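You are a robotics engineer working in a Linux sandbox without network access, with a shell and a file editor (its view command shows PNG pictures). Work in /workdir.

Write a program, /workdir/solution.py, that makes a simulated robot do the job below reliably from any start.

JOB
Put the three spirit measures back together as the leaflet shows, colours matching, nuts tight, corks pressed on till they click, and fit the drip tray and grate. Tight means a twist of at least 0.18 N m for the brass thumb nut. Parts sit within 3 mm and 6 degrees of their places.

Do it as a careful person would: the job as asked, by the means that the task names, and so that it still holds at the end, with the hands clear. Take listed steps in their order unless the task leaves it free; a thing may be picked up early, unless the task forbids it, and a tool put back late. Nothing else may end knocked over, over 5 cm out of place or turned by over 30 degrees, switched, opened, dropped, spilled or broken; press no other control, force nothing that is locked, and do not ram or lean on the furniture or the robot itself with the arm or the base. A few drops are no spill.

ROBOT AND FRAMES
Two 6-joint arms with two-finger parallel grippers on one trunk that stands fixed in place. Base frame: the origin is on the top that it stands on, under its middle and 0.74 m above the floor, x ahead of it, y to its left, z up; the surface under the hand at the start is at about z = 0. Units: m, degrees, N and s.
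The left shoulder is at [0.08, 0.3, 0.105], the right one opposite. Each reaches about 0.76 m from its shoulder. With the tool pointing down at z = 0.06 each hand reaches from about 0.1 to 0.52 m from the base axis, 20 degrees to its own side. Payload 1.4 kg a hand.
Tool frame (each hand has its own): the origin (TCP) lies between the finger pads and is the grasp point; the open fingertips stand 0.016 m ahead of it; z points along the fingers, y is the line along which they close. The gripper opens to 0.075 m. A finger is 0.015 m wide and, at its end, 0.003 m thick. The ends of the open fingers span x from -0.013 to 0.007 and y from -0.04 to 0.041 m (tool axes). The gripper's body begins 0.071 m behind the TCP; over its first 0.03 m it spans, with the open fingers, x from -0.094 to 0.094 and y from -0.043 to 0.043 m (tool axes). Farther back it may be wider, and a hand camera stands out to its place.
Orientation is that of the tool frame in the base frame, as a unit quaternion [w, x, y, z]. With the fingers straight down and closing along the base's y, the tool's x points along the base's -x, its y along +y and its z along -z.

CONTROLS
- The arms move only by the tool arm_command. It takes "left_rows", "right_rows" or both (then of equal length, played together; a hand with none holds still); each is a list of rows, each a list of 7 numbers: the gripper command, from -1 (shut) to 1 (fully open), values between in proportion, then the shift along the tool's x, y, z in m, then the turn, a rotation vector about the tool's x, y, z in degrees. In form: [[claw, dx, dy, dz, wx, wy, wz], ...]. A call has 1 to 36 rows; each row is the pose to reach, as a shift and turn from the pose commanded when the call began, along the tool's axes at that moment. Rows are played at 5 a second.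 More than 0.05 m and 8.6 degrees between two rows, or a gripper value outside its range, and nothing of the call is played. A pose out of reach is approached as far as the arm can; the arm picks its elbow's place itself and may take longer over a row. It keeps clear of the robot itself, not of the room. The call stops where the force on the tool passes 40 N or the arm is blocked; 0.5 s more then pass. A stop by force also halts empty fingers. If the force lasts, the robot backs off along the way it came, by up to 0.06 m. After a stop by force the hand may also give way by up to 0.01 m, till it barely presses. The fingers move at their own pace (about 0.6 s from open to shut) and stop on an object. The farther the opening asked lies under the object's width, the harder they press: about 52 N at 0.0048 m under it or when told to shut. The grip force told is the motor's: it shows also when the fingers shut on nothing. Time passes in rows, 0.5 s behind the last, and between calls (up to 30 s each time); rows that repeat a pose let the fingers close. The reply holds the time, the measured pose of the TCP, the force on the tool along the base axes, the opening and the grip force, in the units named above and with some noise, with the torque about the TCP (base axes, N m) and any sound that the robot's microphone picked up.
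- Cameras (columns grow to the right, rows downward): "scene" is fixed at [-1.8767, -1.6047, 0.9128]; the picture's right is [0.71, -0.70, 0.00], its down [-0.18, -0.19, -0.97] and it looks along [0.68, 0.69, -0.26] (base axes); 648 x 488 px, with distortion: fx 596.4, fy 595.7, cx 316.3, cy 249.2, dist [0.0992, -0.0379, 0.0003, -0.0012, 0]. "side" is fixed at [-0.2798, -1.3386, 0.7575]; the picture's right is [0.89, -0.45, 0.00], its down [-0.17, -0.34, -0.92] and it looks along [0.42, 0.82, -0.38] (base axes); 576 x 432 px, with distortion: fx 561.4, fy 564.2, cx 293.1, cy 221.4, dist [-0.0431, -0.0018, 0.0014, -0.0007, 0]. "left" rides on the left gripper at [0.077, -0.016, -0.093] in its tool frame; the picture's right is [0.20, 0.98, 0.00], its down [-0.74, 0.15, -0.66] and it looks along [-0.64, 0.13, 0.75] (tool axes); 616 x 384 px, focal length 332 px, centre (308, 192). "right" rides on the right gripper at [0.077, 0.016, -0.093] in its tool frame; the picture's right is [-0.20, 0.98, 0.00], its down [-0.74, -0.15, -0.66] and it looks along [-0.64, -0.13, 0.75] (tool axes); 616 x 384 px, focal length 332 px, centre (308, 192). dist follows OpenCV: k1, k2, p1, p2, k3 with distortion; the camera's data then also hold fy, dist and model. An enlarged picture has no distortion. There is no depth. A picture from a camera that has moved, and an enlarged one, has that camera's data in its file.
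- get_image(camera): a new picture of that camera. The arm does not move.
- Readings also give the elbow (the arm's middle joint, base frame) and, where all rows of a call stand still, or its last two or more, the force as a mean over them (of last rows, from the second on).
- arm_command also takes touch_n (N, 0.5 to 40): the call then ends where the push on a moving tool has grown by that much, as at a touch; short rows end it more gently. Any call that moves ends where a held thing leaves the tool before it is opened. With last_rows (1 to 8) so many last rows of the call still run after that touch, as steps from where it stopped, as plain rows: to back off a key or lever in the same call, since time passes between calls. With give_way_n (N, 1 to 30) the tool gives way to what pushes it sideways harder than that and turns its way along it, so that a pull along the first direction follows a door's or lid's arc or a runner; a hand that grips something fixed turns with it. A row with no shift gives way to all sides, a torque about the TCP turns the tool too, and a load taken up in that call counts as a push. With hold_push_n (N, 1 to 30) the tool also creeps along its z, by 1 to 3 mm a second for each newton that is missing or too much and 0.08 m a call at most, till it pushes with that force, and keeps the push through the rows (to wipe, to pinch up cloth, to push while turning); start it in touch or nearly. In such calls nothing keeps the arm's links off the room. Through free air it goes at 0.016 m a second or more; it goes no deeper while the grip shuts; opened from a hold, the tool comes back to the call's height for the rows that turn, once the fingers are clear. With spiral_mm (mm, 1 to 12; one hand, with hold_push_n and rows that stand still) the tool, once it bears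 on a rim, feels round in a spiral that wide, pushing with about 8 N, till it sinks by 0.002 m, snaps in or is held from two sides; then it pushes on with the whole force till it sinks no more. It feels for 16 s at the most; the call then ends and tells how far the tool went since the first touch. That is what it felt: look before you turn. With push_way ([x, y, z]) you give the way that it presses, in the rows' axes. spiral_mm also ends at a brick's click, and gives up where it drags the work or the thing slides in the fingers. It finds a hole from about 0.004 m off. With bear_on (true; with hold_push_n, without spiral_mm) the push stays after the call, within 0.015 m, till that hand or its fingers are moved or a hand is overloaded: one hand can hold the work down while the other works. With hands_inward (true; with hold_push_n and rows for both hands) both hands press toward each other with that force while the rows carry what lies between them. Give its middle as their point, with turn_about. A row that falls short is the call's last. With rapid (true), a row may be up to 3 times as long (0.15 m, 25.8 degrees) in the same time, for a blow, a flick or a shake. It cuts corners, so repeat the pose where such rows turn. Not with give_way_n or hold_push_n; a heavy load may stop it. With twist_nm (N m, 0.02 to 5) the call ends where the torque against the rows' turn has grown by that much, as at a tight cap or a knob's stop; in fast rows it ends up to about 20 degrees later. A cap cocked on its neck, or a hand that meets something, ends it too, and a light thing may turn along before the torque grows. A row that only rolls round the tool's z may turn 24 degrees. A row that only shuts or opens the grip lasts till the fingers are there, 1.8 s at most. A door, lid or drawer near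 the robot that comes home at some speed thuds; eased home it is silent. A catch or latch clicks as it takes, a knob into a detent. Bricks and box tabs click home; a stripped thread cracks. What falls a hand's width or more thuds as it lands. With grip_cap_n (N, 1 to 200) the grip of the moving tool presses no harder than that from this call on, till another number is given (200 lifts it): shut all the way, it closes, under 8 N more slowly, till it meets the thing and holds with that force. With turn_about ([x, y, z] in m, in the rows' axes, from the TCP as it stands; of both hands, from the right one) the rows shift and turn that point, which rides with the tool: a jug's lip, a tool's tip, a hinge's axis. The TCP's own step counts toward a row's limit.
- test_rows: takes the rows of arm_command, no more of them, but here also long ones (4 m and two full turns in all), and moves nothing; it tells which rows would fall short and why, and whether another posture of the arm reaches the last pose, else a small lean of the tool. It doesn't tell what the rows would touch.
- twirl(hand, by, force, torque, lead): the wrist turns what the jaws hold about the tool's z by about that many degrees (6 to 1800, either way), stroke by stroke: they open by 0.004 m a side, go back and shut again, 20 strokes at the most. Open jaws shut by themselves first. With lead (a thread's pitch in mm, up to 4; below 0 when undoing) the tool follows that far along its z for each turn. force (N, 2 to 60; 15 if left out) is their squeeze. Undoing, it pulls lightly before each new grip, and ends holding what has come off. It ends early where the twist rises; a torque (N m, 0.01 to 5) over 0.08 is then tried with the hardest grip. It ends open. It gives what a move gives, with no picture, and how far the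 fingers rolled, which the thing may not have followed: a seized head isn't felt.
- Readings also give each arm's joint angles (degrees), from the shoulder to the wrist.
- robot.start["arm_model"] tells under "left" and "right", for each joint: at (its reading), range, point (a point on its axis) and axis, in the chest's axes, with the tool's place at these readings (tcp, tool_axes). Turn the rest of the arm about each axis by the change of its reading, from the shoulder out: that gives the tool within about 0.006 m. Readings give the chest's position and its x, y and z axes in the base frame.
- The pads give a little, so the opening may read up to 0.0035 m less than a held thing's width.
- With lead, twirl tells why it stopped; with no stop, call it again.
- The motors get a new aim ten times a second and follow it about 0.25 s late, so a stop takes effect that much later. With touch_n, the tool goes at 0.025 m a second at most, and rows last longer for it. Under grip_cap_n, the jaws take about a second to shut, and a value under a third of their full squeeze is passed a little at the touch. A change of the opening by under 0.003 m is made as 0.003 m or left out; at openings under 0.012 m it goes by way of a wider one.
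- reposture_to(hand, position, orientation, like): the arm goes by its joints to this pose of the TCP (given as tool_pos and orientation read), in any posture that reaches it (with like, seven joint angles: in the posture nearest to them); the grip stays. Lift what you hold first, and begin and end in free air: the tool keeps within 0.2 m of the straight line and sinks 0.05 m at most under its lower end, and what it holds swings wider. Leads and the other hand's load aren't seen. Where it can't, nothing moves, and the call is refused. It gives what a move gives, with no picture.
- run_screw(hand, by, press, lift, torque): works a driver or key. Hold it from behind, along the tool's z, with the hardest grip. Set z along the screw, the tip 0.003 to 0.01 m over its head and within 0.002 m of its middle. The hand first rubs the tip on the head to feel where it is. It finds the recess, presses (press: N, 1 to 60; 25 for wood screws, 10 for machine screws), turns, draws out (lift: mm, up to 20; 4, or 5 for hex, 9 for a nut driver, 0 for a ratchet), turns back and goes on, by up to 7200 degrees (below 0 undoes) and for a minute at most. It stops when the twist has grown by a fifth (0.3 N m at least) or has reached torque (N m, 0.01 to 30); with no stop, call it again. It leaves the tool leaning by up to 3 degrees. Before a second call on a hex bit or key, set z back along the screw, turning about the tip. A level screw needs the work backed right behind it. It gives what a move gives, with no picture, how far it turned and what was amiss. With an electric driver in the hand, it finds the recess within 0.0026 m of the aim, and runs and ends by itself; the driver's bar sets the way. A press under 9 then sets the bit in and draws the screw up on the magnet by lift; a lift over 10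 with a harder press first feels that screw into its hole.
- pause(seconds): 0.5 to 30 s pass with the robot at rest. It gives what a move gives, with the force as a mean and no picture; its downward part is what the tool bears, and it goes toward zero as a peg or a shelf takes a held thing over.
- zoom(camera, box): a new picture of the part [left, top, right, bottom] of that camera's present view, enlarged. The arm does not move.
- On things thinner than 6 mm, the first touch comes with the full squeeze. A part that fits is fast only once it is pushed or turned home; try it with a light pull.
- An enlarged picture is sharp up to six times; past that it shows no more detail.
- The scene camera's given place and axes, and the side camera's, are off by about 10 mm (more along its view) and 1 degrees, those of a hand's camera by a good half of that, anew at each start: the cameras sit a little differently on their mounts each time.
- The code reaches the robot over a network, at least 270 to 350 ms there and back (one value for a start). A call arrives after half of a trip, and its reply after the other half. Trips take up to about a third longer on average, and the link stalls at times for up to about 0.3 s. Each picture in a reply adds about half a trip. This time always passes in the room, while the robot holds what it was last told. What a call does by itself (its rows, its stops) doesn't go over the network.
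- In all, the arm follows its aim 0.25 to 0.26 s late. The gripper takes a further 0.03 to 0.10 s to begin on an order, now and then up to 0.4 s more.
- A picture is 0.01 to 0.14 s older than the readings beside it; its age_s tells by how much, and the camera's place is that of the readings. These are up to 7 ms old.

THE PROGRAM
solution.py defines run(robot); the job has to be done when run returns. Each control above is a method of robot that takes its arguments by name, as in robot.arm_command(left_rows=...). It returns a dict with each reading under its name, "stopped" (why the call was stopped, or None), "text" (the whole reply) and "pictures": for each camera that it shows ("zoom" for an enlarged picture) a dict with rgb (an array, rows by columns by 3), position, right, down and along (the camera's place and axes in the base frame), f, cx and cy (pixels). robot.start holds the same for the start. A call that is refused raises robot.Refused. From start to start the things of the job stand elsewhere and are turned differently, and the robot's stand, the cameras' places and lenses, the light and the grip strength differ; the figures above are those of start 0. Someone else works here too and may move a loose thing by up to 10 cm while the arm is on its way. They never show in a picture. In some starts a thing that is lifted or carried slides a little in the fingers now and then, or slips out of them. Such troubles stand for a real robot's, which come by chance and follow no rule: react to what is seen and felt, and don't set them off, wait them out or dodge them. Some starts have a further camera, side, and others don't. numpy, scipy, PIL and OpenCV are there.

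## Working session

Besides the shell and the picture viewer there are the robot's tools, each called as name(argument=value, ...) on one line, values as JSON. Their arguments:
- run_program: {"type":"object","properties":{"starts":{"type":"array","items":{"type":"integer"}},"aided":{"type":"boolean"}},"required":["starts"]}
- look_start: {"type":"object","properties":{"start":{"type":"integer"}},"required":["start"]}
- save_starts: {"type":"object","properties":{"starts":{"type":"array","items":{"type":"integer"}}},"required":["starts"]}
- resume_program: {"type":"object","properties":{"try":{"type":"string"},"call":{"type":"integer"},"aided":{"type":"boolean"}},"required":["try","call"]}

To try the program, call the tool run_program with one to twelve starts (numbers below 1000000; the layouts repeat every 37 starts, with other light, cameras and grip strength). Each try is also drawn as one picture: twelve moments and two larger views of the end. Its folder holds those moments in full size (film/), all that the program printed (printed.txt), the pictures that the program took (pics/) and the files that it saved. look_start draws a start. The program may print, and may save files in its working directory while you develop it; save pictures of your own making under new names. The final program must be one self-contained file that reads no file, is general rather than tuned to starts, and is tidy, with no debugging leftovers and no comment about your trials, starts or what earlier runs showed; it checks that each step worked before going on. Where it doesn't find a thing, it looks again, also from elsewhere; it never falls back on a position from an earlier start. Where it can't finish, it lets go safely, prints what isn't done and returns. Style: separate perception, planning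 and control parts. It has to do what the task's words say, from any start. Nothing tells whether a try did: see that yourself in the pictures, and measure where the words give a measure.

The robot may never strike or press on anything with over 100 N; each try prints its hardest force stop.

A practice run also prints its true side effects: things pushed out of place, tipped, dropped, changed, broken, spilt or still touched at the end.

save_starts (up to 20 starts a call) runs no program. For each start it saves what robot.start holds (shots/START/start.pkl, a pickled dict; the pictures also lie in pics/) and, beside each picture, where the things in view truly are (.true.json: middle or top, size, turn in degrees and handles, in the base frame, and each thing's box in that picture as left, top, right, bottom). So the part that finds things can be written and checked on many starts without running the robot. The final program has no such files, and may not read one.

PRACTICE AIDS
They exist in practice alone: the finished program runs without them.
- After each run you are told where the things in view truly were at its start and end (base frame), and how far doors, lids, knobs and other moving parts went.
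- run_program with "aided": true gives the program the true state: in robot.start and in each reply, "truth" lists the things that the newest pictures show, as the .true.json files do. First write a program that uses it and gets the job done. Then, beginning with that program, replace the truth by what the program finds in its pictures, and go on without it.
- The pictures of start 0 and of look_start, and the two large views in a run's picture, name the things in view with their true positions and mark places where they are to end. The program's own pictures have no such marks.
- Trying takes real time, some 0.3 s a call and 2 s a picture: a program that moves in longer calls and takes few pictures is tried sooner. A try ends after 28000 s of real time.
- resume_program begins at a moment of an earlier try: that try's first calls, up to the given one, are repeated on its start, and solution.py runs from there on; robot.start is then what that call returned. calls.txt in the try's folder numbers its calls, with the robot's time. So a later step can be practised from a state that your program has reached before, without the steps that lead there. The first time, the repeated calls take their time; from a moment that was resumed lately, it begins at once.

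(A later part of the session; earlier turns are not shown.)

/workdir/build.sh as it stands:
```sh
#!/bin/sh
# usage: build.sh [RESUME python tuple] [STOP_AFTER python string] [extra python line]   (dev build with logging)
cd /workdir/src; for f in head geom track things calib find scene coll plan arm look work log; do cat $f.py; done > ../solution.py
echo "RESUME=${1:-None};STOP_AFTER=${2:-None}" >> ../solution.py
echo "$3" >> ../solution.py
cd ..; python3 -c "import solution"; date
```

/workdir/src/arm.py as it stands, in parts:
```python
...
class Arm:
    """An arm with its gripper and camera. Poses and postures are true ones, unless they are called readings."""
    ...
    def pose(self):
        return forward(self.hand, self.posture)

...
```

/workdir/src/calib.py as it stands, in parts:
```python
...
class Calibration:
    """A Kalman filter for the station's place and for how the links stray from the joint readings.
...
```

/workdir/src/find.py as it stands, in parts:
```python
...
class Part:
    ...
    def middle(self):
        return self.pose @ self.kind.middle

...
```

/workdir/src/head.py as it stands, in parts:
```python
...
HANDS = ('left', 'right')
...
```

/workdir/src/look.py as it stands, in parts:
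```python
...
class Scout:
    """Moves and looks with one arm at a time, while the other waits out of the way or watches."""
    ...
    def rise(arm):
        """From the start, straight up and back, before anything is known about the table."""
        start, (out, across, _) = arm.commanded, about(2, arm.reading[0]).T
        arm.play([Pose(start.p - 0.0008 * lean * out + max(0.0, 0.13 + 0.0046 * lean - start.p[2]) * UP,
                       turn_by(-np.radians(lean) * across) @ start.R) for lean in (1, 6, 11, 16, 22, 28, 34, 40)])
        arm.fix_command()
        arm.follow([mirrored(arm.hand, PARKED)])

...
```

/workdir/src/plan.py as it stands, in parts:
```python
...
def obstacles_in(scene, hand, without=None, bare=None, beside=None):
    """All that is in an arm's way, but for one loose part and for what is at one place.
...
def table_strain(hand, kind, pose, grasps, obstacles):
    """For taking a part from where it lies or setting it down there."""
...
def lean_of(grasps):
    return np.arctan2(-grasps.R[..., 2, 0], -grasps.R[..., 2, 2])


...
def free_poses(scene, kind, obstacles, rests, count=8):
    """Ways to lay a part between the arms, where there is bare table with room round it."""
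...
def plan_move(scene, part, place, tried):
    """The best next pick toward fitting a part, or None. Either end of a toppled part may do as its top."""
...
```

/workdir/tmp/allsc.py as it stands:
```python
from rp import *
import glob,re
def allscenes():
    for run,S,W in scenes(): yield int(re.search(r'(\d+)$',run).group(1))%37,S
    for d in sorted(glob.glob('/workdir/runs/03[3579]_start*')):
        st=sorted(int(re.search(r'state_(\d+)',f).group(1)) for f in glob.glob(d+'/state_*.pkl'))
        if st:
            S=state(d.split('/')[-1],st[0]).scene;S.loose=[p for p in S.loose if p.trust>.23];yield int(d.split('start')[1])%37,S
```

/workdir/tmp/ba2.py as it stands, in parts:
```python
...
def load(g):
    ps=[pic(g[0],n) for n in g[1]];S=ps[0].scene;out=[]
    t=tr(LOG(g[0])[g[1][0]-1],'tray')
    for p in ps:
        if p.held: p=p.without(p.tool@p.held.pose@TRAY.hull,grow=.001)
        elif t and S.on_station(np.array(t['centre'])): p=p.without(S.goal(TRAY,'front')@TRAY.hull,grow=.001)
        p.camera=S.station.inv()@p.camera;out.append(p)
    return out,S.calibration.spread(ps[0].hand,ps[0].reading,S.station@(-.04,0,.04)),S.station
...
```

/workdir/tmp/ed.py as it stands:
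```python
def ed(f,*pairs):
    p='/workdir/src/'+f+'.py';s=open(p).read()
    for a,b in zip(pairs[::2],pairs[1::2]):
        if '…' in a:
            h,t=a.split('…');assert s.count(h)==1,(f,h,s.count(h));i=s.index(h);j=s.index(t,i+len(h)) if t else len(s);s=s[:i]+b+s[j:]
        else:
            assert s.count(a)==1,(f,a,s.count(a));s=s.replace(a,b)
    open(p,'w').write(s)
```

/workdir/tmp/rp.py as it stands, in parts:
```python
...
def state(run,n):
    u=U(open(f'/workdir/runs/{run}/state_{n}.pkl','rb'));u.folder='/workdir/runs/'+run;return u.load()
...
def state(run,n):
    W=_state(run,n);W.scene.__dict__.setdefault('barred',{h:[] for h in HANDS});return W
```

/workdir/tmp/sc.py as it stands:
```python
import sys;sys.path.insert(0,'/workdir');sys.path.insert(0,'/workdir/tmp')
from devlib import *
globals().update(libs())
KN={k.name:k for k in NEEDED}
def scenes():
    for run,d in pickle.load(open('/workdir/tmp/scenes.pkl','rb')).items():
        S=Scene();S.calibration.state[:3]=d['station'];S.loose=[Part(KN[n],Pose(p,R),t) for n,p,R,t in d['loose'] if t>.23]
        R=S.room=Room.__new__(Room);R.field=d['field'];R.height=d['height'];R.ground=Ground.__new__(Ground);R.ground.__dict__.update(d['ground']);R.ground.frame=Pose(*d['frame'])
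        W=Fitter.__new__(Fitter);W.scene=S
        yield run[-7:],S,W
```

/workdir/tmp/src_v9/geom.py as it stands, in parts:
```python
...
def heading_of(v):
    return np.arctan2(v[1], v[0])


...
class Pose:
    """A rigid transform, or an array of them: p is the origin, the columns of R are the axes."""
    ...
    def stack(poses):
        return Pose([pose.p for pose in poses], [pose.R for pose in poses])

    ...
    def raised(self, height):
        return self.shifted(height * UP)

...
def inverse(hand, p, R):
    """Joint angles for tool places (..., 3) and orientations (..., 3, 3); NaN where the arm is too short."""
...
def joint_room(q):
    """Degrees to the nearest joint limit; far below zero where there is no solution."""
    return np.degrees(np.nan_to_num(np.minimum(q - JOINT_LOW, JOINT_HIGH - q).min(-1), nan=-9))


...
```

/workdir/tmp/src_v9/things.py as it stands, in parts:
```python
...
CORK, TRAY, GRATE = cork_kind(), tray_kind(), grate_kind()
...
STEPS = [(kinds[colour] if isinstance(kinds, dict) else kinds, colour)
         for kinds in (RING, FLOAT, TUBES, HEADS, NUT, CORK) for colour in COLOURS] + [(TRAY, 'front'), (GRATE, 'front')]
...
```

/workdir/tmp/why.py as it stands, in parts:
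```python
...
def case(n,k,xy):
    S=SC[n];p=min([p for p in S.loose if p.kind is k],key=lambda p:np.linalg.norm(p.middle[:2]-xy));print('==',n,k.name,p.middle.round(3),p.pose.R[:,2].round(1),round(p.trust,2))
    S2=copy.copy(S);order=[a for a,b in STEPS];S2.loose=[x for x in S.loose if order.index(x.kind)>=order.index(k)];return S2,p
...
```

```bash
cd /workdir/tmp; python3 - <<'E'
from ed import ed
ed('plan',"""    tools, widths = tools[usable], np.b""","""    usable &= kind.round | (np.abs(kind.grasps.R[:, 1, 1]) < 0.7)
    tools, widths = tools[usable], np.b""")
E
cat > q.py <<'E'
from why import *
S,p=case(2,TRAY,(.61,.06));S.fitted=STEPS[:18];kind=TRAY
print([(x.kind.name,x.middle.round(2),round(x.trust,2)) for x in S.loose],p.pose.R.round(2))
for hand in HANDS:
    o=obstacles_in(S,hand,p);t=table_strain(hand,kind,p.pose.raised(-(p.pose@kind.hull)[:,2].min()),kind.grasps,o);i=np.flatnonzero(t.min(0)<12)
    print(hand,[(int(np.degrees(lean_of(kind.grasps[j]))),kind.grasps.p[j].round(2).tolist(),t.min(0)[j].round(1)) for j in i])
print([(r.p.round(2),round(np.degrees(heading_of(r.R[:,0])))) for r in free_poses(S,kind,o,kind.rests[:1])])
m=plan_move(S,p,'front',{h:[] for h in HANDS});print(m and (m.cost,m.hand,m.cramped,m.relay.p))
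E
OMP_NUM_THREADS=1 python3 q.py
```

```text
== 2 tray [0.618 0.068 0.006] [0. 0. 1.] 0.89
[('tray', array([0.62, 0.07, 0.01]), np.float64(0.89)), ('grate', array([ 0.45, -0.48,  0.01]), np.float64(0.87))] [[-0.01 -1.    0.  ]
 [ 1.   -0.01  0.  ]
 [ 0.    0.    1.  ]]
left [(29, [-0.03, 0.08, 0.02], np.float64(0.1)), (37, [-0.03, 0.08, 0.02], np.float64(0.1)), (45, [-0.03, 0.08, 0.02], np.float64(0.3)), (22, [-0.03, -0.08, 0.02], np.float64(0.2)), (29, [-0.03, -0.08, 0.02], np.float64(0.1)), (37, [-0.03, -0.08, 0.02], np.float64(0.1)), (45, [-0.03, -0.08, 0.02], np.float64(0.3)), (22, [-0.03, 0.1, 0.02], np.float64(0.2)), (29, [-0.03, 0.1, 0.02], np.float64(0.2)), (37, [-0.03, 0.1, 0.02], np.float64(0.2)), (45, [-0.03, 0.1, 0.02], np.float64(0.3)), (14, [-0.03, -0.1, 0.02], np.float64(0.7)), (22, [-0.03, -0.1, 0.02], np.float64(0.1)), (29, [-0.03, -0.1, 0.02], np.float64(0.1)), (37, [-0.03, -0.1, 0.02], np.float64(0.1)), (45, [-0.03, -0.1, 0.02], np.float64(0.3)), (-37, [0.0, 0.11, 0.02], np.float64(0.6)), (-29, [0.0, 0.11, 0.02], np.float64(0.4)), (-22, [0.0, 0.11, 0.02], np.float64(0.5)), (-14, [-0.0, 0.11, 0.02], np.float64(0.7)), (-7, [-0.0, 0.11, 0.02], np.float64(1.6)), (22, [0.01, 0.11, 0.02], np.float64(0.7)), (29, [0.01, 0.11, 0.02], np.float64(0.2)), (37, [0.01, 0.11, 0.02], np.float64(0.2)), (45, [0.01, 0.11, 0.02], np.float64(0.3)), (22, [-0.01, -0.11, 0.02], np.float64(0.7)), (29, [-0.01, -0.11, 0.02], np.float64(0.2)), (37, [-0.01, -0.11, 0.02], np.float64(0.2)), (45, [-0.01, -0.11, 0.02], np.float64(0.3)), (-37, [-0.0, -0.11, 0.02], np.float64(0.6)), (-29, [-0.0, -0.11, 0.02], np.float64(0.4)), (-22, [-0.0, -0.11, 0.02], np.float64(0.5)), (-14, [0.0, -0.11, 0.02], np.float64(0.7)), (-7, [0.0, -0.11, 0.02], np.float64(1.6))]
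right [(37, [-0.03, 0.08, 0.02], np.float64(0.4)), (45, [-0.03, 0.08, 0.02], np.float64(0.3)), (37, [-0.03, 0.1, 0.02], np.float64(0.1)), (45, [-0.03, 0.1, 0.02], np.float64(0.3)), (45, [-0.03, -0.1, 0.02], np.float64(0.5)), (45, [-0.01, 0.11, 0.02], np.float64(0.4)), (45, [0.01, -0.11, 0.02], np.float64(0.4))]
[(array([0.3 , 0.08, 0.  ]), 90), (array([0.3 , 0.08, 0.  ]), 120), (array([0.18, 0.04, 0.  ]), 0), (array([0.18, 0.04, 0.  ]), 90), (array([0.18, 0.04, 0.  ]), 120), (array([0.18, 0.04, 0.  ]), 150), (array([ 0.16, -0.02,  0.  ]), 0), (array([ 0.16, -0.02,  0.  ]), 120), (array([ 0.16, -0.02,  0.  ]), 150), (array([0.24, 0.08, 0.  ]), 90), (array([0.24, 0.08, 0.  ]), 120), (array([0.24, 0.08, 0.  ]), 150), (array([0.36, 0.08, 0.  ]), 60), (array([0.36, 0.08, 0.  ]), 90), (array([0.44, 0.06, 0.  ]), 0), (array([0.44, 0.06, 0.  ]), 30), (array([0.44, 0.06, 0.  ]), 60), (array([0.44, 0.06, 0.  ]), 90), (array([0.48, 0.  , 0.  ]), 0), (array([0.48, 0.  , 0.  ]), 30), (array([0.48, 0.  , 0.  ]), 60), (array([ 0.16, -0.08,  0.  ]), 0), (array([ 0.16, -0.08,  0.  ]), 30), (array([ 0.16, -0.08,  0.  ]), 150)]Traceback (most recent call last):
  File "/workdir/tmp/q.py", line 8, in <module>
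    m=plan_move(S,p,'front',{h:[] for h in HANDS});print(m and (m.cost,m.hand,m.cramped,m.relay.p))
                                                                                        ^^^^^^^^^
AttributeError: 'NoneType' object has no attribute 'p'
```

```bash
cd /workdir/tmp; cat dry.py
```

```text
"control flow on a kinematic stand-in with perception stubbed out"
import sc,time,traceback
from sc import *
G=Fitter.fit.__globals__
class Fake:
    class Refused(Exception): pass
    def __init__(s):
        s.start=pickle.load(open('/workdir/shots/0/start.pkl','rb'))
        s.o={k:v for k,v in s.start.items() if k!='pictures'};s.o['text']='';s.o['stopped']=None;s.t=0;s.pics=0;s.T={};s.calls=0
        for h in HANDS: s.put(h,forward(h,mirrored(h,PARKED)))
        s.start=dict(s.o,pictures=s.start['pictures'])
    def put(s,h,T):
        s.T[h]=T;s.o[h+'_tool_pos']=T.p;s.o[h+'_orientation']=Rotation.from_matrix(T.R).as_quat(scalar_first=True)
        q=np.degrees(inverse(h,T.p,T.R));k=side_of(h);s.o[h+'_joint angles']=[k*q[0],q[1],0,q[2]+90,q[3],90-k*q[4],k*q[5]]
    def arm_command(s,**k):
        s.calls+=1
        for h in HANDS:
            if h+'_rows' in k:
                r=np.array(k[h+'_rows']);assert np.isfinite(r).all() and len(r)<=36
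                P=[Pose()]+[Pose(x[1:4],turn_by(np.radians(x[4:]))) for x in r]
                for a,b in zip(P,P[1:]):
                    x=b.offset_from(a,a.p);assert np.linalg.norm(x[:3])<.05 and np.degrees(np.linalg.norm(x[3:]))<8.6,x
                s.put(h,s.T[h]@P[-1]);n=len(r);s.o[h+'_finger_gap']=(r[-1,0]+1)*.0375 or s.width
                s.o[h+'_wrist_torque']=[0,0,.5*(s.gap<.0003)]
        s.t+=n*.2+.8;return dict(s.o,pictures={},heard='snap')
    def get_image(s,camera): s.pics+=1;return dict(text='',pictures={camera:s.start['pictures'][camera]})
    def zoom(s,camera,box): s.pics+=1;return dict(text='',pictures={'zoom':s.start['pictures'][camera]})
G['dead_band']=lambda h,q:np.zeros(6)
G['fit_part']=lambda p,k,pose,*a,**kw:Part(k,pose,.8)
G['identify']=lambda p,part,kinds:Part(part.kind,part.pose,.8)
G['fit_shape']=lambda ps,sh,g,*a,**k:Fit(g,g.p,np.eye(6),.8,500)
G['seek_long']=lambda ps,k,pose,*a:Part(k,pose,.8)
G['seek_round']=lambda p,k,pose:Part(k,pose,.8)
G['likeness']=lambda *a:.8
Scene.locate_station=lambda *a:True;Scene.take_in=lambda *a:None;Room.take_in=lambda *a:None
_g=Fitter.grip
def grip(w,part,move): F.width=float(part.kind.width_in(move.grasp));_g(w,part,move)
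Fitter.grip=grip
_n=Fitter.nut_gap
def ng(w,place,guess): F.gap=_n(w,place,guess);F.width=.025;return F.gap
Fitter.nut_gap=ng
_p=Fitter.put_on
def po(w,place):
    _p(w,place)
_l=Fitter.let_go
def lg(w,**k):
    _l(w,**k)
    for a in w.arms.values(): a.heard=''
Fitter.let_go=lg
G['note']=lambda *a:print('  ',len(W.done),*a) if a[0]=='TROUBLE' or os.environ.get('V') else None
for run,S,_ in scenes():
    if sys.argv[1:] and run[-2:] not in sys.argv[1:]: continue
    F=Fake();F.gap=1;F.width=0;W=Fitter(F);W.scene=S;t0=time.time()
    for a in W.arms.values(): a.calibration=S.calibration
    for kind,place in STEPS:
        if not any(p.kind is kind for p in S.loose): S.fitted.append((kind,place));W.done.append(0);continue
        try: W.persist(lambda:W.advance(kind,place),place)
        except Trouble as e: print('gave up',kind.name,place,e);W.arm.held=None;W.troubled=False
        W.done.append(0);F.gap=1
    W.finish();print(run,'t',round(F.t),'calls',F.calls,'pics',F.pics,'cpu',round(time.time()-t0))
```

```bash
cd /workdir/tmp; python3 - <<'E'
s=open('dry.py').read()
s=s.replace("    def get_image(s,camera)","""    def test_rows(s,**k):
        r=np.array(list(k.values())[0]);assert np.isfinite(r).all() and len(r)<=36;s.calls+=1
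        return dict(text='right hand would fall short: row %d, 40 (row'%np.random.randint(1,len(r)+1) if np.random.rand()<float(os.environ.get('P',0)) else 'every row is in reach')
    def reposture_to(s,**k): return dict(s.o,pictures={})
    def get_image(s,camera)""")
s=s.replace("for run,S,_ in scenes():","from allsc import allscenes\nfor run,S in allscenes():\n    run='%02d'%run")
s=s.replace("    for a in W.arms.values(): a.calibration=S.calibration","    c=S.calibration;S.calibration=Calibration();S.calibration.state[:3]=c.state[:3]\n    for a in W.arms.values(): a.calibration=S.calibration")
s=s.replace("W.done.append(0);F.gap=1","W.done.append(0);F.gap=1;W.tried,S.barred=({h:[] for h in HANDS} for _ in range(2))")
open('dry.py','w').write(s)
E
(OMP_NUM_THREADS=1 python3 dry.py 25 24 > a0.txt 2>&1 & P=0.05 OMP_NUM_THREADS=1 python3 dry.py 26 30 > a1.txt 2>&1; wait); cat a0.txt a1.txt; cat > q.py <<'E'
from sc import *
for n in range(0,31):
    try: s=pickle.load(open(f'/workdir/shots/{n}/start.pkl','rb'))
    except Exception: continue
    class R: start=s
    for h in HANDS:
        a=Arm(R,h,Calibration());P=[];a.play=lambda ps:P.extend(ps);a.fix_command=lambda:0;a.follow=lambda c:0;Scout.rise(a);P=Pose.stack(P);q=inverse(h,P.p,P.R)
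        if n in(0,3,29) or joint_room(q).min()<2: print(n,h,a.commanded.p,joint_room(q).round(),np.degrees(q[-1]).round(),P.p[-1])
E
python3 q.py
```

```text
24 t 1184 calls 698 pics 196 cpu 32
25 t 1205 calls 725 pics 199 cpu 27
   2 TROUBLE the left arm has no free way
   18 TROUBLE the left arm has no free way
26 t 1407 calls 816 pics 217 cpu 33
   12 TROUBLE the right arm has no free way
30 t 1430 calls 826 pics 214 cpu 38
0 left [0.398  0.2956 0.1159] [ 5.  7.  7.  8.  9. 10. 11. 12.] [ -1.  -6. -20.  76.  -0.  -1.] [0.366  0.2959 0.314 ]
0 right [ 0.3977 -0.3012  0.1211] [ 4.  6.  6.  7.  8.  9. 10. 11.] [ -0.  -5. -21.  77.  -0.   0.] [ 0.3657 -0.3011  0.314 ]
3 left [0.3055 0.2963 0.1257] [11. 10.  9.  8.  7.  7.  6.  6.] [ -1. -23.  -9.  82.  -0.  -1.] [0.2735 0.2966 0.314 ]
3 right [ 0.3962 -0.296   0.1228] [ 4.  5.  6.  7.  8.  9.  9. 10.] [  0.  -5. -21.  78.   0.   0.] [ 0.3642 -0.2963  0.314 ]
29 left [0.188  0.6288 0.1115] [ 8.  9. 10. 11. 13. 14. 15. 17.] [ 62. -10. -11.  71.   1.  62.] [0.1731 0.6005 0.314 ]
29 right [ 0.3973 -0.2961  0.1335] [ 7.  8.  9. 10. 11. 12. 13. 14.] [  0.  -8. -17.  74.   0.   0.] [ 0.3653 -0.2963  0.314 ]
```

```bash
cd /workdir; ./build.sh None "'float yellow'"
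```

```text
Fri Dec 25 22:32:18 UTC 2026
```

run_program(starts=[66,63,62,40])

```text
start 66: the program ran to its end; ended at 162 s after 107 calls; force stops 0; side effects: none; picture: runs/038_start66/film.png
truly, at the start (base frame, m): orange seal ring middle [0.204, 0.412, 0.004], turned 53.0 degrees; blue float middle [0.154, 0.327, 0.009], turned -82.0 degrees; red-banded sight tube middle [0.519, 0.418, 0.028], turned -173.0 degrees; red measure head middle [0.08, -0.129, 0.01], turned 30.0 degrees; orange seal ring middle [0.329, 0.444, 0.004], turned 163.0 degrees; blue float middle [0.227, 0.568, 0.009], turned -26.0 degrees; green-banded sight tube middle [0.486, 0.208, 0.035], turned -57.0 degrees; green measure head middle [0.17, -0.098, 0.01], turned 84.0 degrees; orange seal ring middle [0.319, 0.571, 0.004], turned -152.0 degrees; blue float middle [0.336, 0.322, 0.009], turned -51.0 degrees; yellow measure head middle [0.535, 0.122, 0.01], turned 173.0 degrees; black drip tray middle [0.487, 0.509, 0.009], turned 7.0 degrees; steel drip grate middle [0.456, -0.163, 0.013], turned 87.0 degrees; brass thumb nut middle [0.384, -0.224, 0.006], turned 27.0 degrees; bottle cork middle [0.467, 0.068, 0.012], turned 40.0 degrees; brass thumb nut middle [0.17, 0.118, 0.006], turned 30.0 degrees
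truly, at the end (base frame, m): orange seal ring middle [0.204, 0.412, 0.004], turned 53.0 degrees; blue float middle [0.154, 0.327, 0.009], turned -82.0 degrees; red-banded sight tube middle [0.519, 0.418, 0.028], turned -173.0 degrees; red measure head middle [0.08, -0.129, 0.01], turned 30.0 degrees; orange seal ring middle [0.329, 0.444, 0.004], turned 163.0 degrees; blue float middle [0.227, 0.568, 0.009], turned -26.0 degrees; green-banded sight tube middle [0.486, 0.208, 0.035], turned -57.0 degrees; green measure head middle [0.17, -0.098, 0.01], turned 84.0 degrees; orange seal ring middle [0.319, 0.571, 0.004], turned -152.0 degrees; blue float middle [0.336, 0.322, 0.009], turned -51.0 degrees; yellow-banded sight tube middle [0.128, 0.448, 0.045], turned 15.0 degrees; yellow measure head middle [0.535, 0.122, 0.01], turned 173.0 degrees; black drip tray middle [0.487, 0.509, 0.009], turned 7.0 degrees; steel drip grate middle [0.456, -0.163, 0.013], turned 87.0 degrees; brass thumb nut middle [0.384, -0.224, 0.006], turned 27.0 degrees; bottle cork middle [0.467, 0.068, 0.012], turned 40.0 degrees
Stopped, because the left arm has no free way. Not done: ring (red), ring (green), ring (yellow), float (red), float (green), float (yellow), red tube (red), green tube (green), yellow tube (yellow), red head (red), green head (green), yellow head (yellow), nut (red), nut (green), nut (yellow), cork (red), cork (green), cork (yellow), tray (front), grate (front).
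t=162 calls=107 57 the right arm has no free way; 59 the right arm has no free way; 90 the left arm has no free way; 91 the left arm has no free way; 92 the left arm has no free way; 93 the left arm has no free way; 94 the left arm has no free way; 95 the left arm has no free way; 96 the left arm has no free way; 97 the left arm has no free way; 98 the left arm has no free way; 99 the left arm has no free way; 100 the left arm has no free way; 101 the left arm has no free way; 102 the left arm has no free way; 103 the left arm has no free way; 104 the left arm has no free way; 105 the left arm has no free way

start 63: the program ran to its end; ended at 580 s after 409 calls; force stops 0; side effects: none; picture: runs/038_start63/film.png
truly, at the start (base frame, m): orange seal ring middle [0.499, 0.203, 0.004], turned 91.0 degrees; red-banded sight tube middle [0.218, 0.193, 0.028], turned 0.0 degrees; red measure head middle [0.267, -0.145, 0.01], turned -48.0 degrees; orange seal ring middle [0.341, 0.271, 0.004], turned 142.0 degrees; green-banded sight tube middle [0.438, 0.286, 0.035], turned 143.0 degrees; green measure head middle [0.339, -0.138, 0.01], turned 104.0 degrees; orange seal ring middle [0.43, 0.431, 0.004], turned 54.0 degrees; yellow-banded sight tube middle [0.256, 0.387, 0.045], turned 18.0 degrees; yellow measure head middle [0.199, -0.03, 0.01], turned 103.0 degrees; black drip tray middle [0.521, 0.398, 0.009], turned -88.0 degrees; steel drip grate middle [0.424, -0.243, 0.013], turned -85.0 degrees; brass thumb nut middle [0.119, -0.134, 0.006], turned -103.0 degrees; bottle cork middle [0.574, 0.007, 0.012], turned 44.0 degrees; brass thumb nut middle [0.23, -0.352, 0.006], turned 103.0 degrees; bottle cork middle [0.443, -0.059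, 0.012], turned -15.0 degrees; brass thumb nut middle [0.066, -0.135, 0.006], turned -150.0 degrees
truly, at the end (base frame, m): orange seal ring middle [0.327, -0.301, 0.004], turned -13.0 degrees; red-banded sight tube middle [0.218, 0.193, 0.028], turned 0.0 degrees; red measure head middle [0.267, -0.145, 0.01], turned -48.0 degrees; orange seal ring middle [0.345, 0.135, 0.082], turned 151.0 degrees; blue float middle [0.484, 0.001, 0.009], turned 68.0 degrees; green-banded sight tube middle [0.438, 0.286, 0.035], turned 143.0 degrees; green measure head middle [0.339, -0.138, 0.01], turned 104.0 degrees; orange seal ring middle [0.454, 0.384, 0.004], turned 50.0 degrees; yellow-banded sight tube middle [0.256, 0.387, 0.045], turned 18.0 degrees; yellow measure head middle [0.199, -0.03, 0.01], turned 103.0 degrees; black drip tray middle [0.521, 0.398, 0.009], turned -88.0 degrees; steel drip grate middle [0.424, -0.243, 0.013], turned -85.0 degrees; brass thumb nut middle [0.119, -0.134, 0.006], turned -103.0 degrees; bottle cork middle [0.574, 0.007, 0.012], turned 44.0 degrees; brass thumb nut middle [0.23, -0.352, 0.006], turned 103.0 degrees; bottle cork middle [0.443, -0.059, 0.012], turned -15.0 degrees
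Stopped, because the right arm has no free way. Not done: ring (green), ring (yellow), float (red), float (green), float (yellow), red tube (red), green tube (green), yellow tube (yellow), red head (red), green head (green), yellow head (yellow), nut (red), nut (green), nut (yellow), cork (red), cork (green), cork (yellow), tray (front), grate (front).
t=579 calls=409 138 the left arm has no free way; 149 the ring is no longer there; 158 the left arm has no free way; 167 the left arm has no free way; 176 the left arm has no free way; 225 the left arm has no free way; 254 the left arm has no free way; 283 the left arm has no free way; 309 the left arm has no free way; 337 the right arm has no free way; 362 the right arm has no free way; 363 the right arm has no free way; 364 the right arm has no free way; 365 the right arm has no free way; 380 the right arm has no free way; 399 the right arm has no free way

start 62: the program ran to its end; ended at 258 s after 169 calls; force stops 0; side effects: none; picture: runs/038_start62/film.png
truly, at the start (base frame, m): orange seal ring middle [0.255, -0.248, 0.004], turned -53.0 degrees; red measure head middle [0.651, -0.398, 0.01], turned 93.0 degrees; orange seal ring middle [0.15, 0.225, 0.004], turned -14.0 degrees; yellow-banded sight tube middle [0.144, 0.039, 0.045], turned -40.0 degrees; yellow measure head middle [0.603, -0.469, 0.01], turned -86.0 degrees; black drip tray middle [0.299, 0.296, 0.009], turned -69.0 degrees; steel drip grate middle [0.586, -0.201, 0.013], turned -50.0 degrees; brass thumb nut middle [0.501, -0.352, 0.006], turned -57.0 degrees; bottle cork middle [0.242, -0.176, 0.012], turned -54.0 degrees; brass thumb nut middle [0.587, -0.096, 0.006], turned 78.0 degrees; brass thumb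 nut middle [0.439, -0.254, 0.006], turned -60.0 degrees; bottle cork middle [0.421, -0.502, 0.012], turned -61.0 degrees; leaflet middle [0.791, -0.096, 0.133], turned -47.0 degrees
truly, at the end (base frame, m): orange seal ring middle [0.267, -0.272, 0.004], turned -54.0 degrees; red measure head middle [0.651, -0.398, 0.01], turned 93.0 degrees; orange seal ring middle [0.243, 0.171, 0.004], turned -85.0 degrees; green-banded sight tube middle [0.376, 0.08, 0.035], turned -26.0 degrees; green measure head middle [0.459, -0.015, 0.01], turned -82.0 degrees; orange seal ring middle [0.15, 0.225, 0.004], turned -14.0 degrees; yellow-banded sight tube middle [0.144, 0.039, 0.045], turned -40.0 degrees; yellow measure head middle [0.603, -0.469, 0.01], turned -86.0 degrees; black drip tray middle [0.299, 0.296, 0.009], turned -69.0 degrees; steel drip grate middle [0.586, -0.201, 0.013], turned -50.0 degrees; brass thumb nut middle [0.501, -0.352, 0.006], turned -57.0 degrees; bottle cork middle [0.242, -0.176, 0.012], turned -54.0 degrees; brass thumb nut middle [0.587, -0.096, 0.006], turned 78.0 degrees; bottle cork middle [0.31, 0.062, 0.012], turned 101.0 degrees; brass thumb nut middle [0.439, -0.254, 0.006], turned -60.0 degrees; bottle cork middle [0.421, -0.502, 0.012], turned -61.0 degrees
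Stopped, because the left arm has no free way. Not done: ring (red), ring (green), ring (yellow), float (red), float (green), float (yellow), red tube (red), green tube (green), yellow tube (yellow), red head (red), green head (green), yellow head (yellow), nut (red), nut (green), nut (yellow), cork (red), cork (green), cork (yellow), tray (front), grate (front).
While clearing the hands: the left arm has no free way.
While clearing the hands: the left arm has no free way.
t=257 calls=169 112 the right arm has no free way; 127 the right arm has no free way; 148 the left arm has no free way; 149 the left arm has no free way; 150 the left arm has no free way; 151 the left arm has no free way; 152 the left arm has no free way; 153 the left arm has no free way; 154 the left arm has no free way; 155 the left arm has no free way; 156 the left arm has no free way; 157 the left arm has no free way; 158 the left arm has no free way; 159 the left arm has no free way; 160 the left arm has no free way; 161 the left arm has no free way

start 40: the program ran to its end; ended at 968 s after 639 calls; force stops 0; side effects: none; picture: runs/038_start40/film.png
truly, at the start (base frame, m): orange seal ring middle [0.196, -0.191, 0.004], turned -75.0 degrees; blue float middle [0.163, -0.089, 0.009], turned 62.0 degrees; red-banded sight tube middle [0.129, 0.013, 0.028], turned 4.0 degrees; red measure head middle [0.404, -0.518, 0.01], turned -123.0 degrees; orange seal ring middle [0.079, -0.046, 0.004], turned -149.0 degrees; green-banded sight tube middle [0.155, 0.098, 0.035], turned 115.0 degrees; green measure head middle [0.371, -0.006, 0.01], turned -5.0 degrees; orange seal ring middle [0.082, 0.145, 0.004], turned -150.0 degrees; blue float middle [-0.136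, -0.032, 0.009], turned 21.0 degrees; yellow-banded sight tube middle [0.408, 0.094, 0.045], turned 84.0 degrees; yellow measure head middle [0.5, -0.468, 0.01], turned 140.0 degrees; black drip tray middle [0.259, 0.239, 0.009], turned -1.0 degrees; steel drip grate middle [0.245, -0.393, 0.013], turned -142.0 degrees; bottle cork middle [0.427, -0.075, 0.012], turned -13.0 degrees; brass thumb nut middle [0.238, -0.28, 0.006], turned 90.0 degrees; bottle cork middle [0.49, -0.152, 0.012], turned -98.0 degrees
truly, at the end (base frame, m): orange seal ring middle [0.35, -0.145, 0.082], turned -79.0 degrees; blue float middle [0.29, -0.085, 0.103], turned 100.0 degrees; red-banded sight tube middle [0.129, 0.013, 0.028], turned 4.0 degrees; red measure head middle [0.404, -0.518, 0.01], turned -123.0 degrees; orange seal ring middle [0.29, -0.085, 0.082], turned 90.0 degrees; blue float middle [-0.057, -0.042, 0.009], turned -49.0 degrees; green-banded sight tube middle [0.155, 0.098, 0.035], turned 115.0 degrees; green measure head middle [0.371, -0.006, 0.01], turned -5.0 degrees; orange seal ring middle [0.41, -0.205, 0.082], turned -23.0 degrees; blue float middle [0.35, -0.144, 0.103], turned -76.0 degrees; yellow-banded sight tube middle [0.408, 0.094, 0.045], turned 84.0 degrees; yellow measure head middle [0.5, -0.468, 0.01], turned 140.0 degrees; black drip tray middle [0.259, 0.239, 0.009], turned -1.0 degrees; steel drip grate middle [0.245, -0.393, 0.013], turned -142.0 degrees; brass thumb nut middle [0.308, 0.03, 0.006], turned -38.0 degrees; bottle cork middle [0.427, -0.075, 0.012], turned -13.0 degrees
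Stopped, because the left arm has no free way. Not done: float (yellow), red tube (red), green tube (green), yellow tube (yellow), red head (red), green head (green), yellow head (yellow), nut (red), nut (green), nut (yellow), cork (red), cork (green), cork (yellow), tray (front), grate (front).
t=967 calls=639  no free way; 429 the right arm fell short; 486 the right arm has no free way; 495 the right arm has no free way; 504 the right arm has no free way; 513 the right arm has no free way; 522 the right arm has no free way; 531 the right arm has no free way; 540 the right arm has no free way; 549 the right arm has no free way; 558 the right arm has no free way; 567 the right arm has no free way; 576 the right arm has no free way; 592 the left arm has no free way; 602 the right arm has no free way; 611 the right arm has no free way; 620 the right arm has no free way; 635 the left arm has no free way
```

```bash
cd /workdir/runs; for s in 66 63 62; do echo == $s; grep -h "barred\|  #\|escape\|REFUSED" 038_start$s/notes.txt | cut -c1-260 | head -14; done
```

```text
== 66
  10   # every row is in reach
  13   # every row is in reach
  16   # every row is in reach
  19   # every row is in reach
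  22   # every row is in reach
  25   # every row is in reach
  28   # every row is in reach
  31   # every row is in reach
  36   # every row is in reach
  39   # every row is in reach
  42   # every row is in reach
  45   # every row is in reach
  48   # every row is in reach
  51   # every row is in reach
== 63
  10   # every row is in reach
  13   # every row is in reach
  16   # every row is in reach
  19   # every row is in reach
  22   # every row is in reach
  25   # every row is in reach
  28   # every row is in reach
  31   # every row is in reach
  36   # every row is in reach
  39   # every row is in reach
  42   # every row is in reach
  45   # every row is in reach
  48   # every row is in reach
  51   # every row is in reach
== 62
  10   # every row is in reach
  13   # every row is in reach
  16   # every row is in reach
  19   # every row is in reach
  22   # every row is in reach
  25   # every row is in reach
  28   # every row is in reach
  31   # every row is in reach
  36   # every row is in reach
  39   # every row is in reach
  42   # every row is in reach
  45   # every row is in reach
  48   # every row is in reach
  51   # every row is in reach
```

```bash
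cd /workdir/runs; for s in 66 63 62; do echo == $s; grep -h "barred\|  #\|escape\|REFUSED" 038_start$s/notes.txt | grep -v "every row" | cut -c1-290 | head -12; done; cat 038*/notes.txt | grep "  #" | sed 's/^ *[0-9]* *# //; s/row [0-9, ]*(/(/; s/[0-9.]\+/N/g' | cut -c1-200 | sort | uniq -c | sort -rn
```

```text
== 66
  57   # right hand would fall short: row 26 (row 26: joint 6 at its end (1 is at the shoulder); short by 0.036 m and 347.0 degrees; another posture of the arm reaches the last pose)
  57 barred right [18.9 29.4  3.9 40.8 79.6 93.5] [42.1 97.1] 0.019
  59   # right hand would fall short: row 26 (row 26: joint 6 at its end (1 is at the shoulder); short by 0.036 m and 347.0 degrees; another posture of the arm reaches the last pose)
  59 barred right [18.9 29.4  3.9 40.8 79.6 93.5] [42.1 57.1] 0.019
  90   # left hand would fall short: row 25 (row 25: joint 6 at its end (1 is at the shoulder); short by 0.004 m and 192.0 degrees; another posture of the arm reaches the last pose)
  90 barred left [ 59.1 -16.5  28.1  82.8   2.8 -29.1] [48.8 48.6] 0.014
  91   # left hand would fall short: row 25 (row 25: joint 6 at its end (1 is at the shoulder); short by 0.004 m and 187.0 degrees; another posture of the arm reaches the last pose)
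  91 barred left [ 64.3 -14.4  22.7  83.   -5.7 -28.8] [59.9 55.8] 0.148
  92   # left hand would fall short: row 25 (row 25: joint 4, 6 at its end (1 is at the shoulder); short by 0.007 m and 191.0 degrees; another posture of the arm reaches the last pose)
  92 barred left [ 64.7 -17.9  19.4  83.1  -5.6 -29.4] [79.3 43.3] 0.146
  93   # left hand would fall short: row 26 (row 26: joint 4 at its end (1 is at the shoulder); short by 0.009 m and 225.0 degrees; another posture of the arm reaches the last pose)
  93 barred left [ 63.  -21.7  15.5  83.1  -5.3 -27.2] [104.2  45.5] 0.172
== 63
 138   # left hand would fall short: row 25, 26, 27, 28, 29, 30 (row 25: joint 6 at its end (1 is at the shoulder); short by 0.005 m and 137.0 degrees; another posture of the arm reaches the last pose)
 138 barred left [-28.5  34.  -11.5  65.3  23.   83.3] [26.4 93.2] 0.04
 158   # left hand would fall short: row 26 (row 26: joint 4 at its end (1 is at the shoulder); short by 0.007 m and 338.0 degrees; another posture of the arm reaches the last pose)
 158 barred left [-25.9  41.3 -24.9  74.8  19.8  61.5] [52.2 88.8] 0.101
 167   # left hand would fall short: row 25, 26, 27, 28, 29, 30, 31, 32, 33, 34, 35, 36 (row 25: joint 4 at its end (1 is at the shoulder); short by 0.012 m and 313.0 degrees; another posture of the arm reache
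 167 barred left [-16.   18.3 -11.5  60.2   1.7  66. ] [ 75.  101.7] 0.231
 176   # left hand would fall short: row 27 (row 27: joint 4 at its end (1 is at the shoulder); short by 0.011 m and 341.0 degrees; another posture of the arm reaches the last pose)
 176 barred left [-26.5  39.2 -27.6  75.5  22.   56.1] [73.2 59.4] 0.134
 201   # stopped in row 6 (left hand): the force on the tool changed by as much as was asked; the commanded pose now lies on the row's line, as far along as the tool got
 225   # left hand would fall short: row 25 (row 25: joint 4 at its end (1 is at the shoulder); short by 0.006 m and 309.0 degrees; another posture of the arm reaches the last pose)
 225 barred left [-49.7  -6.5  -4.8  57.   21.1  48.6] [ 73.5 104.9] 0.292
 254   # left hand would fall short: row 24, 25, 26, 27, 28, 29, 30, 31, 32, 33, 34, 35, 36 (row 24: joint 4 at its end (1 is at the shoulder); short by 0.005 m and 295.0 degrees; another posture of the arm re
== 62
 112   # right hand would fall short: row 23, 24, 25, 26, 27, 28, 29, 30, 31, 32, 33, 34, 35, 36 (row 23: joint 6 at its end (1 is at the shoulder); short by 0.007 m and 161.0 degrees; another posture of the a
 112 barred right [ 43.9 -15.5  24.7  59.1 -18.4 -38.8] [ 48.7 101.7] 0.367
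 116   # stopped in row 7 (right hand): the force on the tool changed by as much as was asked; the commanded pose now lies on the row's line, as far along as the tool got
 127   # right hand would fall short: row 24, 25, 26, 27, 28, 29, 30, 31, 32, 33, 34, 35, 36 (row 24: joint 6 at its end (1 is at the shoulder); short by 0.002 m and 168.0 degrees; another posture of the arm r
 127 barred right [ 22.2 -12.6  32.3  70.9  -8.5 -17.9] [66.5 30.5] 0.256
 148   # left hand would fall short: row 25, 26, 27, 28, 29, 30, 31, 32, 33, 34, 35 (row 25: joint 4 at its end (1 is at the shoulder); short by 0.013 m and 283.0 degrees; another posture of the arm reaches th
 148 barred left [-40.8 -13.6  17.4  53.9 -22.2 -62.9] [ 54.5 102.6] 0.218
 149   # left hand would fall short: row 26, 27, 28, 29, 30, 31, 32 (row 26: joint 6 at its end (1 is at the shoulder); short by 0.003 m and 145.0 degrees; another posture of the arm reaches the last pose)
 149 barred left [-31.   -2.4  31.3  60.6 -18.7 -51.6] [ 56.  105.3] 0.123
 150   # left hand would fall short: row 26, 27, 28, 29, 30, 31, 32 (row 26: joint 6 at its end (1 is at the shoulder); short by 0.003 m and 145.0 degrees; another posture of the arm reaches the last pose)
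 150 barred left [-31.   -2.4  31.3  60.6 -18.7 -51.6] [56.  65.3] 0.123
 151   # left hand would fall short: row 26, 27, 28, 29, 30, 31, 32 (row 26: joint 6 at its end (1 is at the shoulder); short by 0.003 m and 145.0 degrees; another posture of the arm reaches the last pose)
    253 every row is in reach
     26 left hand would fall short: (row N: joint N at its end (N is at the shoulder); short by N m and N degrees; another posture of the arm reaches the last pose)
      7 right hand would fall short: (row N: joint N at its end (N is at the shoulder); short by N m and N degrees; another posture of the arm reaches the last pose)
      5 stopped in (right hand): the force on the tool changed by as much as was asked; the commanded pose now lies on the row's line, as far along as the tool got
      5 right hand would fall short: (row N: the arm would meet the robot's body; short by N m and N degrees; another posture of the arm reaches the last pose)
      5 left hand would fall short: (row N: joint N at its end (N is at the shoulder); short by N m and N degrees; another posture of the arm reache
      3 stopped in (left hand): the force on the tool changed by as much as was asked; the commanded pose now lies on the row's line, as far along as the tool got
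      3 right hand would fall short: (row N: the arm would meet the robot's body; short by N m and N degrees; no clear posture reaches the last pose from here; it does with the tool turned by [N
      3 right hand would fall short: (row N: joint N at its end (N is at the shoulder); short by N m and N degrees; another posture of the a
      3 left hand would fall short: (row N: joint N at its end (N is at the shoulder); short by N m and N degrees; another posture of the arm reaches the la
      2 right hand would fall short: (row N: the arm would meet the robot's body; short by N m and N degrees; no clear posture reaches the last pose from here)
      2 right hand would fall short: (row N: joint N at its end (N is at the shoulder); short by N m and N degrees; another posture of t
      2 left hand would fall short: (row N: joint N, N at its end (N is at the shoulder); short by N m and N degrees; another posture of the arm reaches the last pose)
      1 right hand would fall short: (row N: the arm would meet the robot's body; short by N m and N degrees; no clear posture reaches the last pose from here; it does with the tool turned by [-
      1 right hand would fall short: (row N: the arm would meet the robot's body; short by N m and N degrees; no clear posture reaches the last pose from here; it does with the tool turned b
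      1 right hand would fall short: (row N: the arm would meet the robot's body; short by N m and N degrees; no clear posture reaches the last pose from here; it does with the t
      1 right hand would fall short: (row N: the arm can't take that pose from this posture; short by N m and N degrees; another posture of the arm reaches the last pose)
      1 right hand would fall short: (row N: joint N at its end (N is at the shoulder); short by N m and N degrees; another posture of the arm reaches the last 
      1 right hand would fall short: (row N: joint N at its end (N is at the shoulder); short by N m and N degrees; another posture of the arm reach
      1 right hand would fall short: (row N: joint N at its end (N is at the shoulder); short by N m and N degrees; another posture of the arm r
      1 right hand would fall short: (row N: joint N at its end (N is at the shoulder); short by N m and N degrees; another posture o
      1 right hand out of reach, approached as far as the arm can: (row N: the arm would meet the robot's body; short by N m and N degrees)
      1 left hand would fall short: (row N: joint N at its end (N is at the shoulder); short by N m and N degrees; another posture of the arm reaches the last p
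      1 left hand would fall short: (row N: joint N at its end (N is at the shoulder); short by N m and N degrees; another posture of the arm reaches th
      1 left hand would fall short: (row N: joint N at its end (N is at the shoulder); short by N m and N degrees; another posture of the arm re
      1 left hand would fall short: (row N: joint N at its end (N is at the shoulder); short by N m and N degrees; another posture of the ar
```

```bash
cd /workdir/runs; grep -v "every row\|  down\|station " 038_start40/notes.txt | cut -c1-330 | sed -n '1,200p' | awk '$1>330' | head -70; grep -h mount 038*/notes.txt
```

```text
 337 gripped 0.0433 5.8 [ 0.4 -2.1  1. ]
 339   held ring [-2.4 -0.1  0.3] [ 0.1 -2.1  0.3] 0.84 296 gap 0.0429
 339 bring 1.7
 342   held ring [ 0.092  0.069 -0.125] [0.235 0.269 0.647] 0.81 295 gap 0.0433
 348   held ring [-0.068 -0.008 -0.034] [-0.144  0.758 -0.282] 0.72 299 gap 0.0433
 353 enter 16.4 [ 0.23  -0.171 -1.008] [-0.181  0.115 -0.01 ]
 356   held ring [ 0.245 -0.047 -0.567] [-0.012 -0.252 -0.023] 0.64 292 gap 0.0429
 357 seated [ 0.286 -0.092  0.465] [-0.278  0.147 -0.091]
 362 check ring yellow [0.2 1.1 2.2] [-0.   0.   1.1] 0.72
 362 == state ring yellow t=555 cpu=86
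 367 inspect float -> float [ 0.16  -0.084  0.01 ] [0. 0. 1.] 0.87
 367 move float right cost 0.7 lean 30.0 None False
 369   # right hand would fall short: row 25, 26, 27, 28, 29, 30, 31, 32, 33 (row 25: joint 6 at its end (1 is at the shoulder); short by 0.004 m and 155.0 degrees; another posture of the arm reaches the last 
 369 barred right [ 39.5 -17.5  36.   60.   31.  -44.8] [38.2 45.8] 0.136
 369 TROUBLE the right arm has no free way
 374 inspect float -> float [ 0.16  -0.084  0.009] [0. 0. 1.] 0.86
 374 move float right cost 0.79 lean 30.0 None False
 378 take float right [ 2.4 -0.5 -0.7] 0.78
 390 gripped 0.0198 26.3 [ 0.8 -4.1 -0.3]
 392   held float [-0.205  0.03   0.243] [ 0.154 -0.411 -0.344] 0.87 139 gap 0.0198
 392 bring 0.5
 395   held float [-0.09  -0.04   0.069] [ 0.078 -0.191 -0.171] 0.84 137 gap 0.0198
 398   held float [-0.048  0.021  0.041] [ 0.001 -0.035 -0.003] 0.8 138 gap 0.0198
 403 enter 94.9 [-0.25  -0.597 -0.182] [ 0.293 -0.142 -0.243]
 414 check float red [ 0.704 -0.944  0.371] [ 0.405 -0.522 -0.944] 0.68
 414 == state float red t=622 cpu=90
 419 inspect float -> float [-0.059 -0.042  0.008] [0. 0. 1.] 0.84
 419 move float right cost 1.76 lean 40.0 None False
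 423 take float right [0.178 0.523 0.434] 0.76
 429   # right hand out of reach, approached as far as the arm can: row 1 (row 1: the arm would meet the robot's body; short by 0.003 m and 1.0 degrees)
 429 TROUBLE the right arm fell short
 430 escape 12 True [-1.2]
 432 escape 12 True [10.3]
 441 inspect float -> float [-0.137 -0.033  0.008] [0. 0. 1.] 0.81
 441 move float right cost 0.8 lean 30.0 None False
 445 take float right [-0.975  0.285  0.659] 0.83
 453 gripped 0.0198 26.4 [ 0.451 -0.292 -0.358]
 455   held float [ 0.421 -0.025 -0.561] [ 0.14  -0.475 -0.316] 0.85 140 gap 0.0198
 455 bring 0.6
 458   held float [-0.178 -0.041  0.24 ] [ 0.042  0.127 -0.094] 0.86 136 gap 0.0198
 461   held float [-0.046 -0.008  0.063] [ 0.033  0.017 -0.075] 0.87 135 gap 0.0198
 468 enter 108.9 [0.769 0.258 0.784] [ 0.245 -0.121  0.12 ]
 479 check float green [ 1.4 -0.9  0.3] [ 1.4 -0.2 -0.9] 0.68
 479 == state float green t=714 cpu=99
 484 inspect float -> float [-0.06  -0.042  0.008] [0. 0. 1.] 0.83
 484 move float right cost 1.77 lean 40.0 None False
 486   # right hand would fall short: row 18 (row 18: the arm would meet the robot's body; short by 0.006 m and 0.0 degrees; no clear posture reaches the last pose from here; it does with the tool turned by [1
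 486 barred right [130.5  -7.6  38.1  43.8 -37.3  65.2] [40.1 10.1] 0.082
 486 TROUBLE the right arm has no free way
 493 inspect float -> float [-0.06  -0.042  0.008] [0. 0. 1.] 0.83
 493 move float right cost 2.79 lean 40.0 None False
 495   # right hand would fall short: row 16 (row 16: the arm would meet the robot's body; short by 0.026 m and 0.0 degrees; no clear posture reaches the last pose from here; it does with the tool turned by [1
 495 barred right [131.5   3.1  27.2  61.  -40.   91.9] [40.1  6.3] 0.078
 495 TROUBLE the right arm has no free way
 502 inspect float -> float [-0.059 -0.042  0.008] [0. 0. 1.] 0.83
 502 move float right cost 3.31 lean 45.0 None False
 504   # right hand would fall short: row 15, 16 (row 15: the arm would meet the robot's body; short by 0.013 m and 0.0 degrees; another posture of the arm reaches the last pose)
 504 barred right [129.6 -13.3  59.3  11.  -32.6  39.7] [5.  3.7] 0.157
 504 TROUBLE the right arm has no free way
 511 inspect float -> float [-0.059 -0.042  0.008] [0. 0. 1.] 0.82
 511 move float right cost 4.88 lean -15.0 [ 0.12 -0.08  0.  ] False
 513   # right hand would fall short: row 25, 26 (row 25: the arm would meet the robot's body; short by 0.021 m and 0.0 degrees; another posture of the arm reaches the last pose)
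 513 barred right [129.9  17.9  22.6  57.1 -13.  -59.2] [3.9 9.2] 0.093
 513 TROUBLE the right arm has no free way
 520 inspect float -> float [-0.059 -0.042  0.008] [0. 0. 1.] 0.83
 520 move float right cost 5.09 lean 40.0 None False
 522   # right hand would fall short: row 18 (row 18: the arm would meet the robot's body; short by 0.012 m and 0.0 degrees; no clear posture reaches the last pose from here; it does with the tool turned by [1
 522 barred right [131.3  -2.3  32.8  52.2 -39.4  78.7] [40.1  4.7] 0.081
 522 TROUBLE the right arm has no free way
 529 inspect float -> float [-0.06  -0.042  0.008] [0. 0. 1.] 0.82
   8 mount left [  1.2   2.9 -14.8] [np.float64(0.85)]
  34 mount right [-8.3 -1.7  1.6] [np.float64(0.91)]
   8 mount left [ 1.2 -5.6 -0.2] [np.float64(0.87)]
  34 mount right [-3.6 -6.7  3.1] [np.float64(0.87)]
   8 mount left [-14.3   4.9  10. ] [np.float64(0.94)]
  34 mount right [-4.9 -4.5 -2.3] [np.float64(0.87)]
   8 mount left [-8.  -0.2  1.6] [np.float64(0.92)]
  34 mount right [ 5.2 -1.1 -0.5] [np.float64(0.89)]
```

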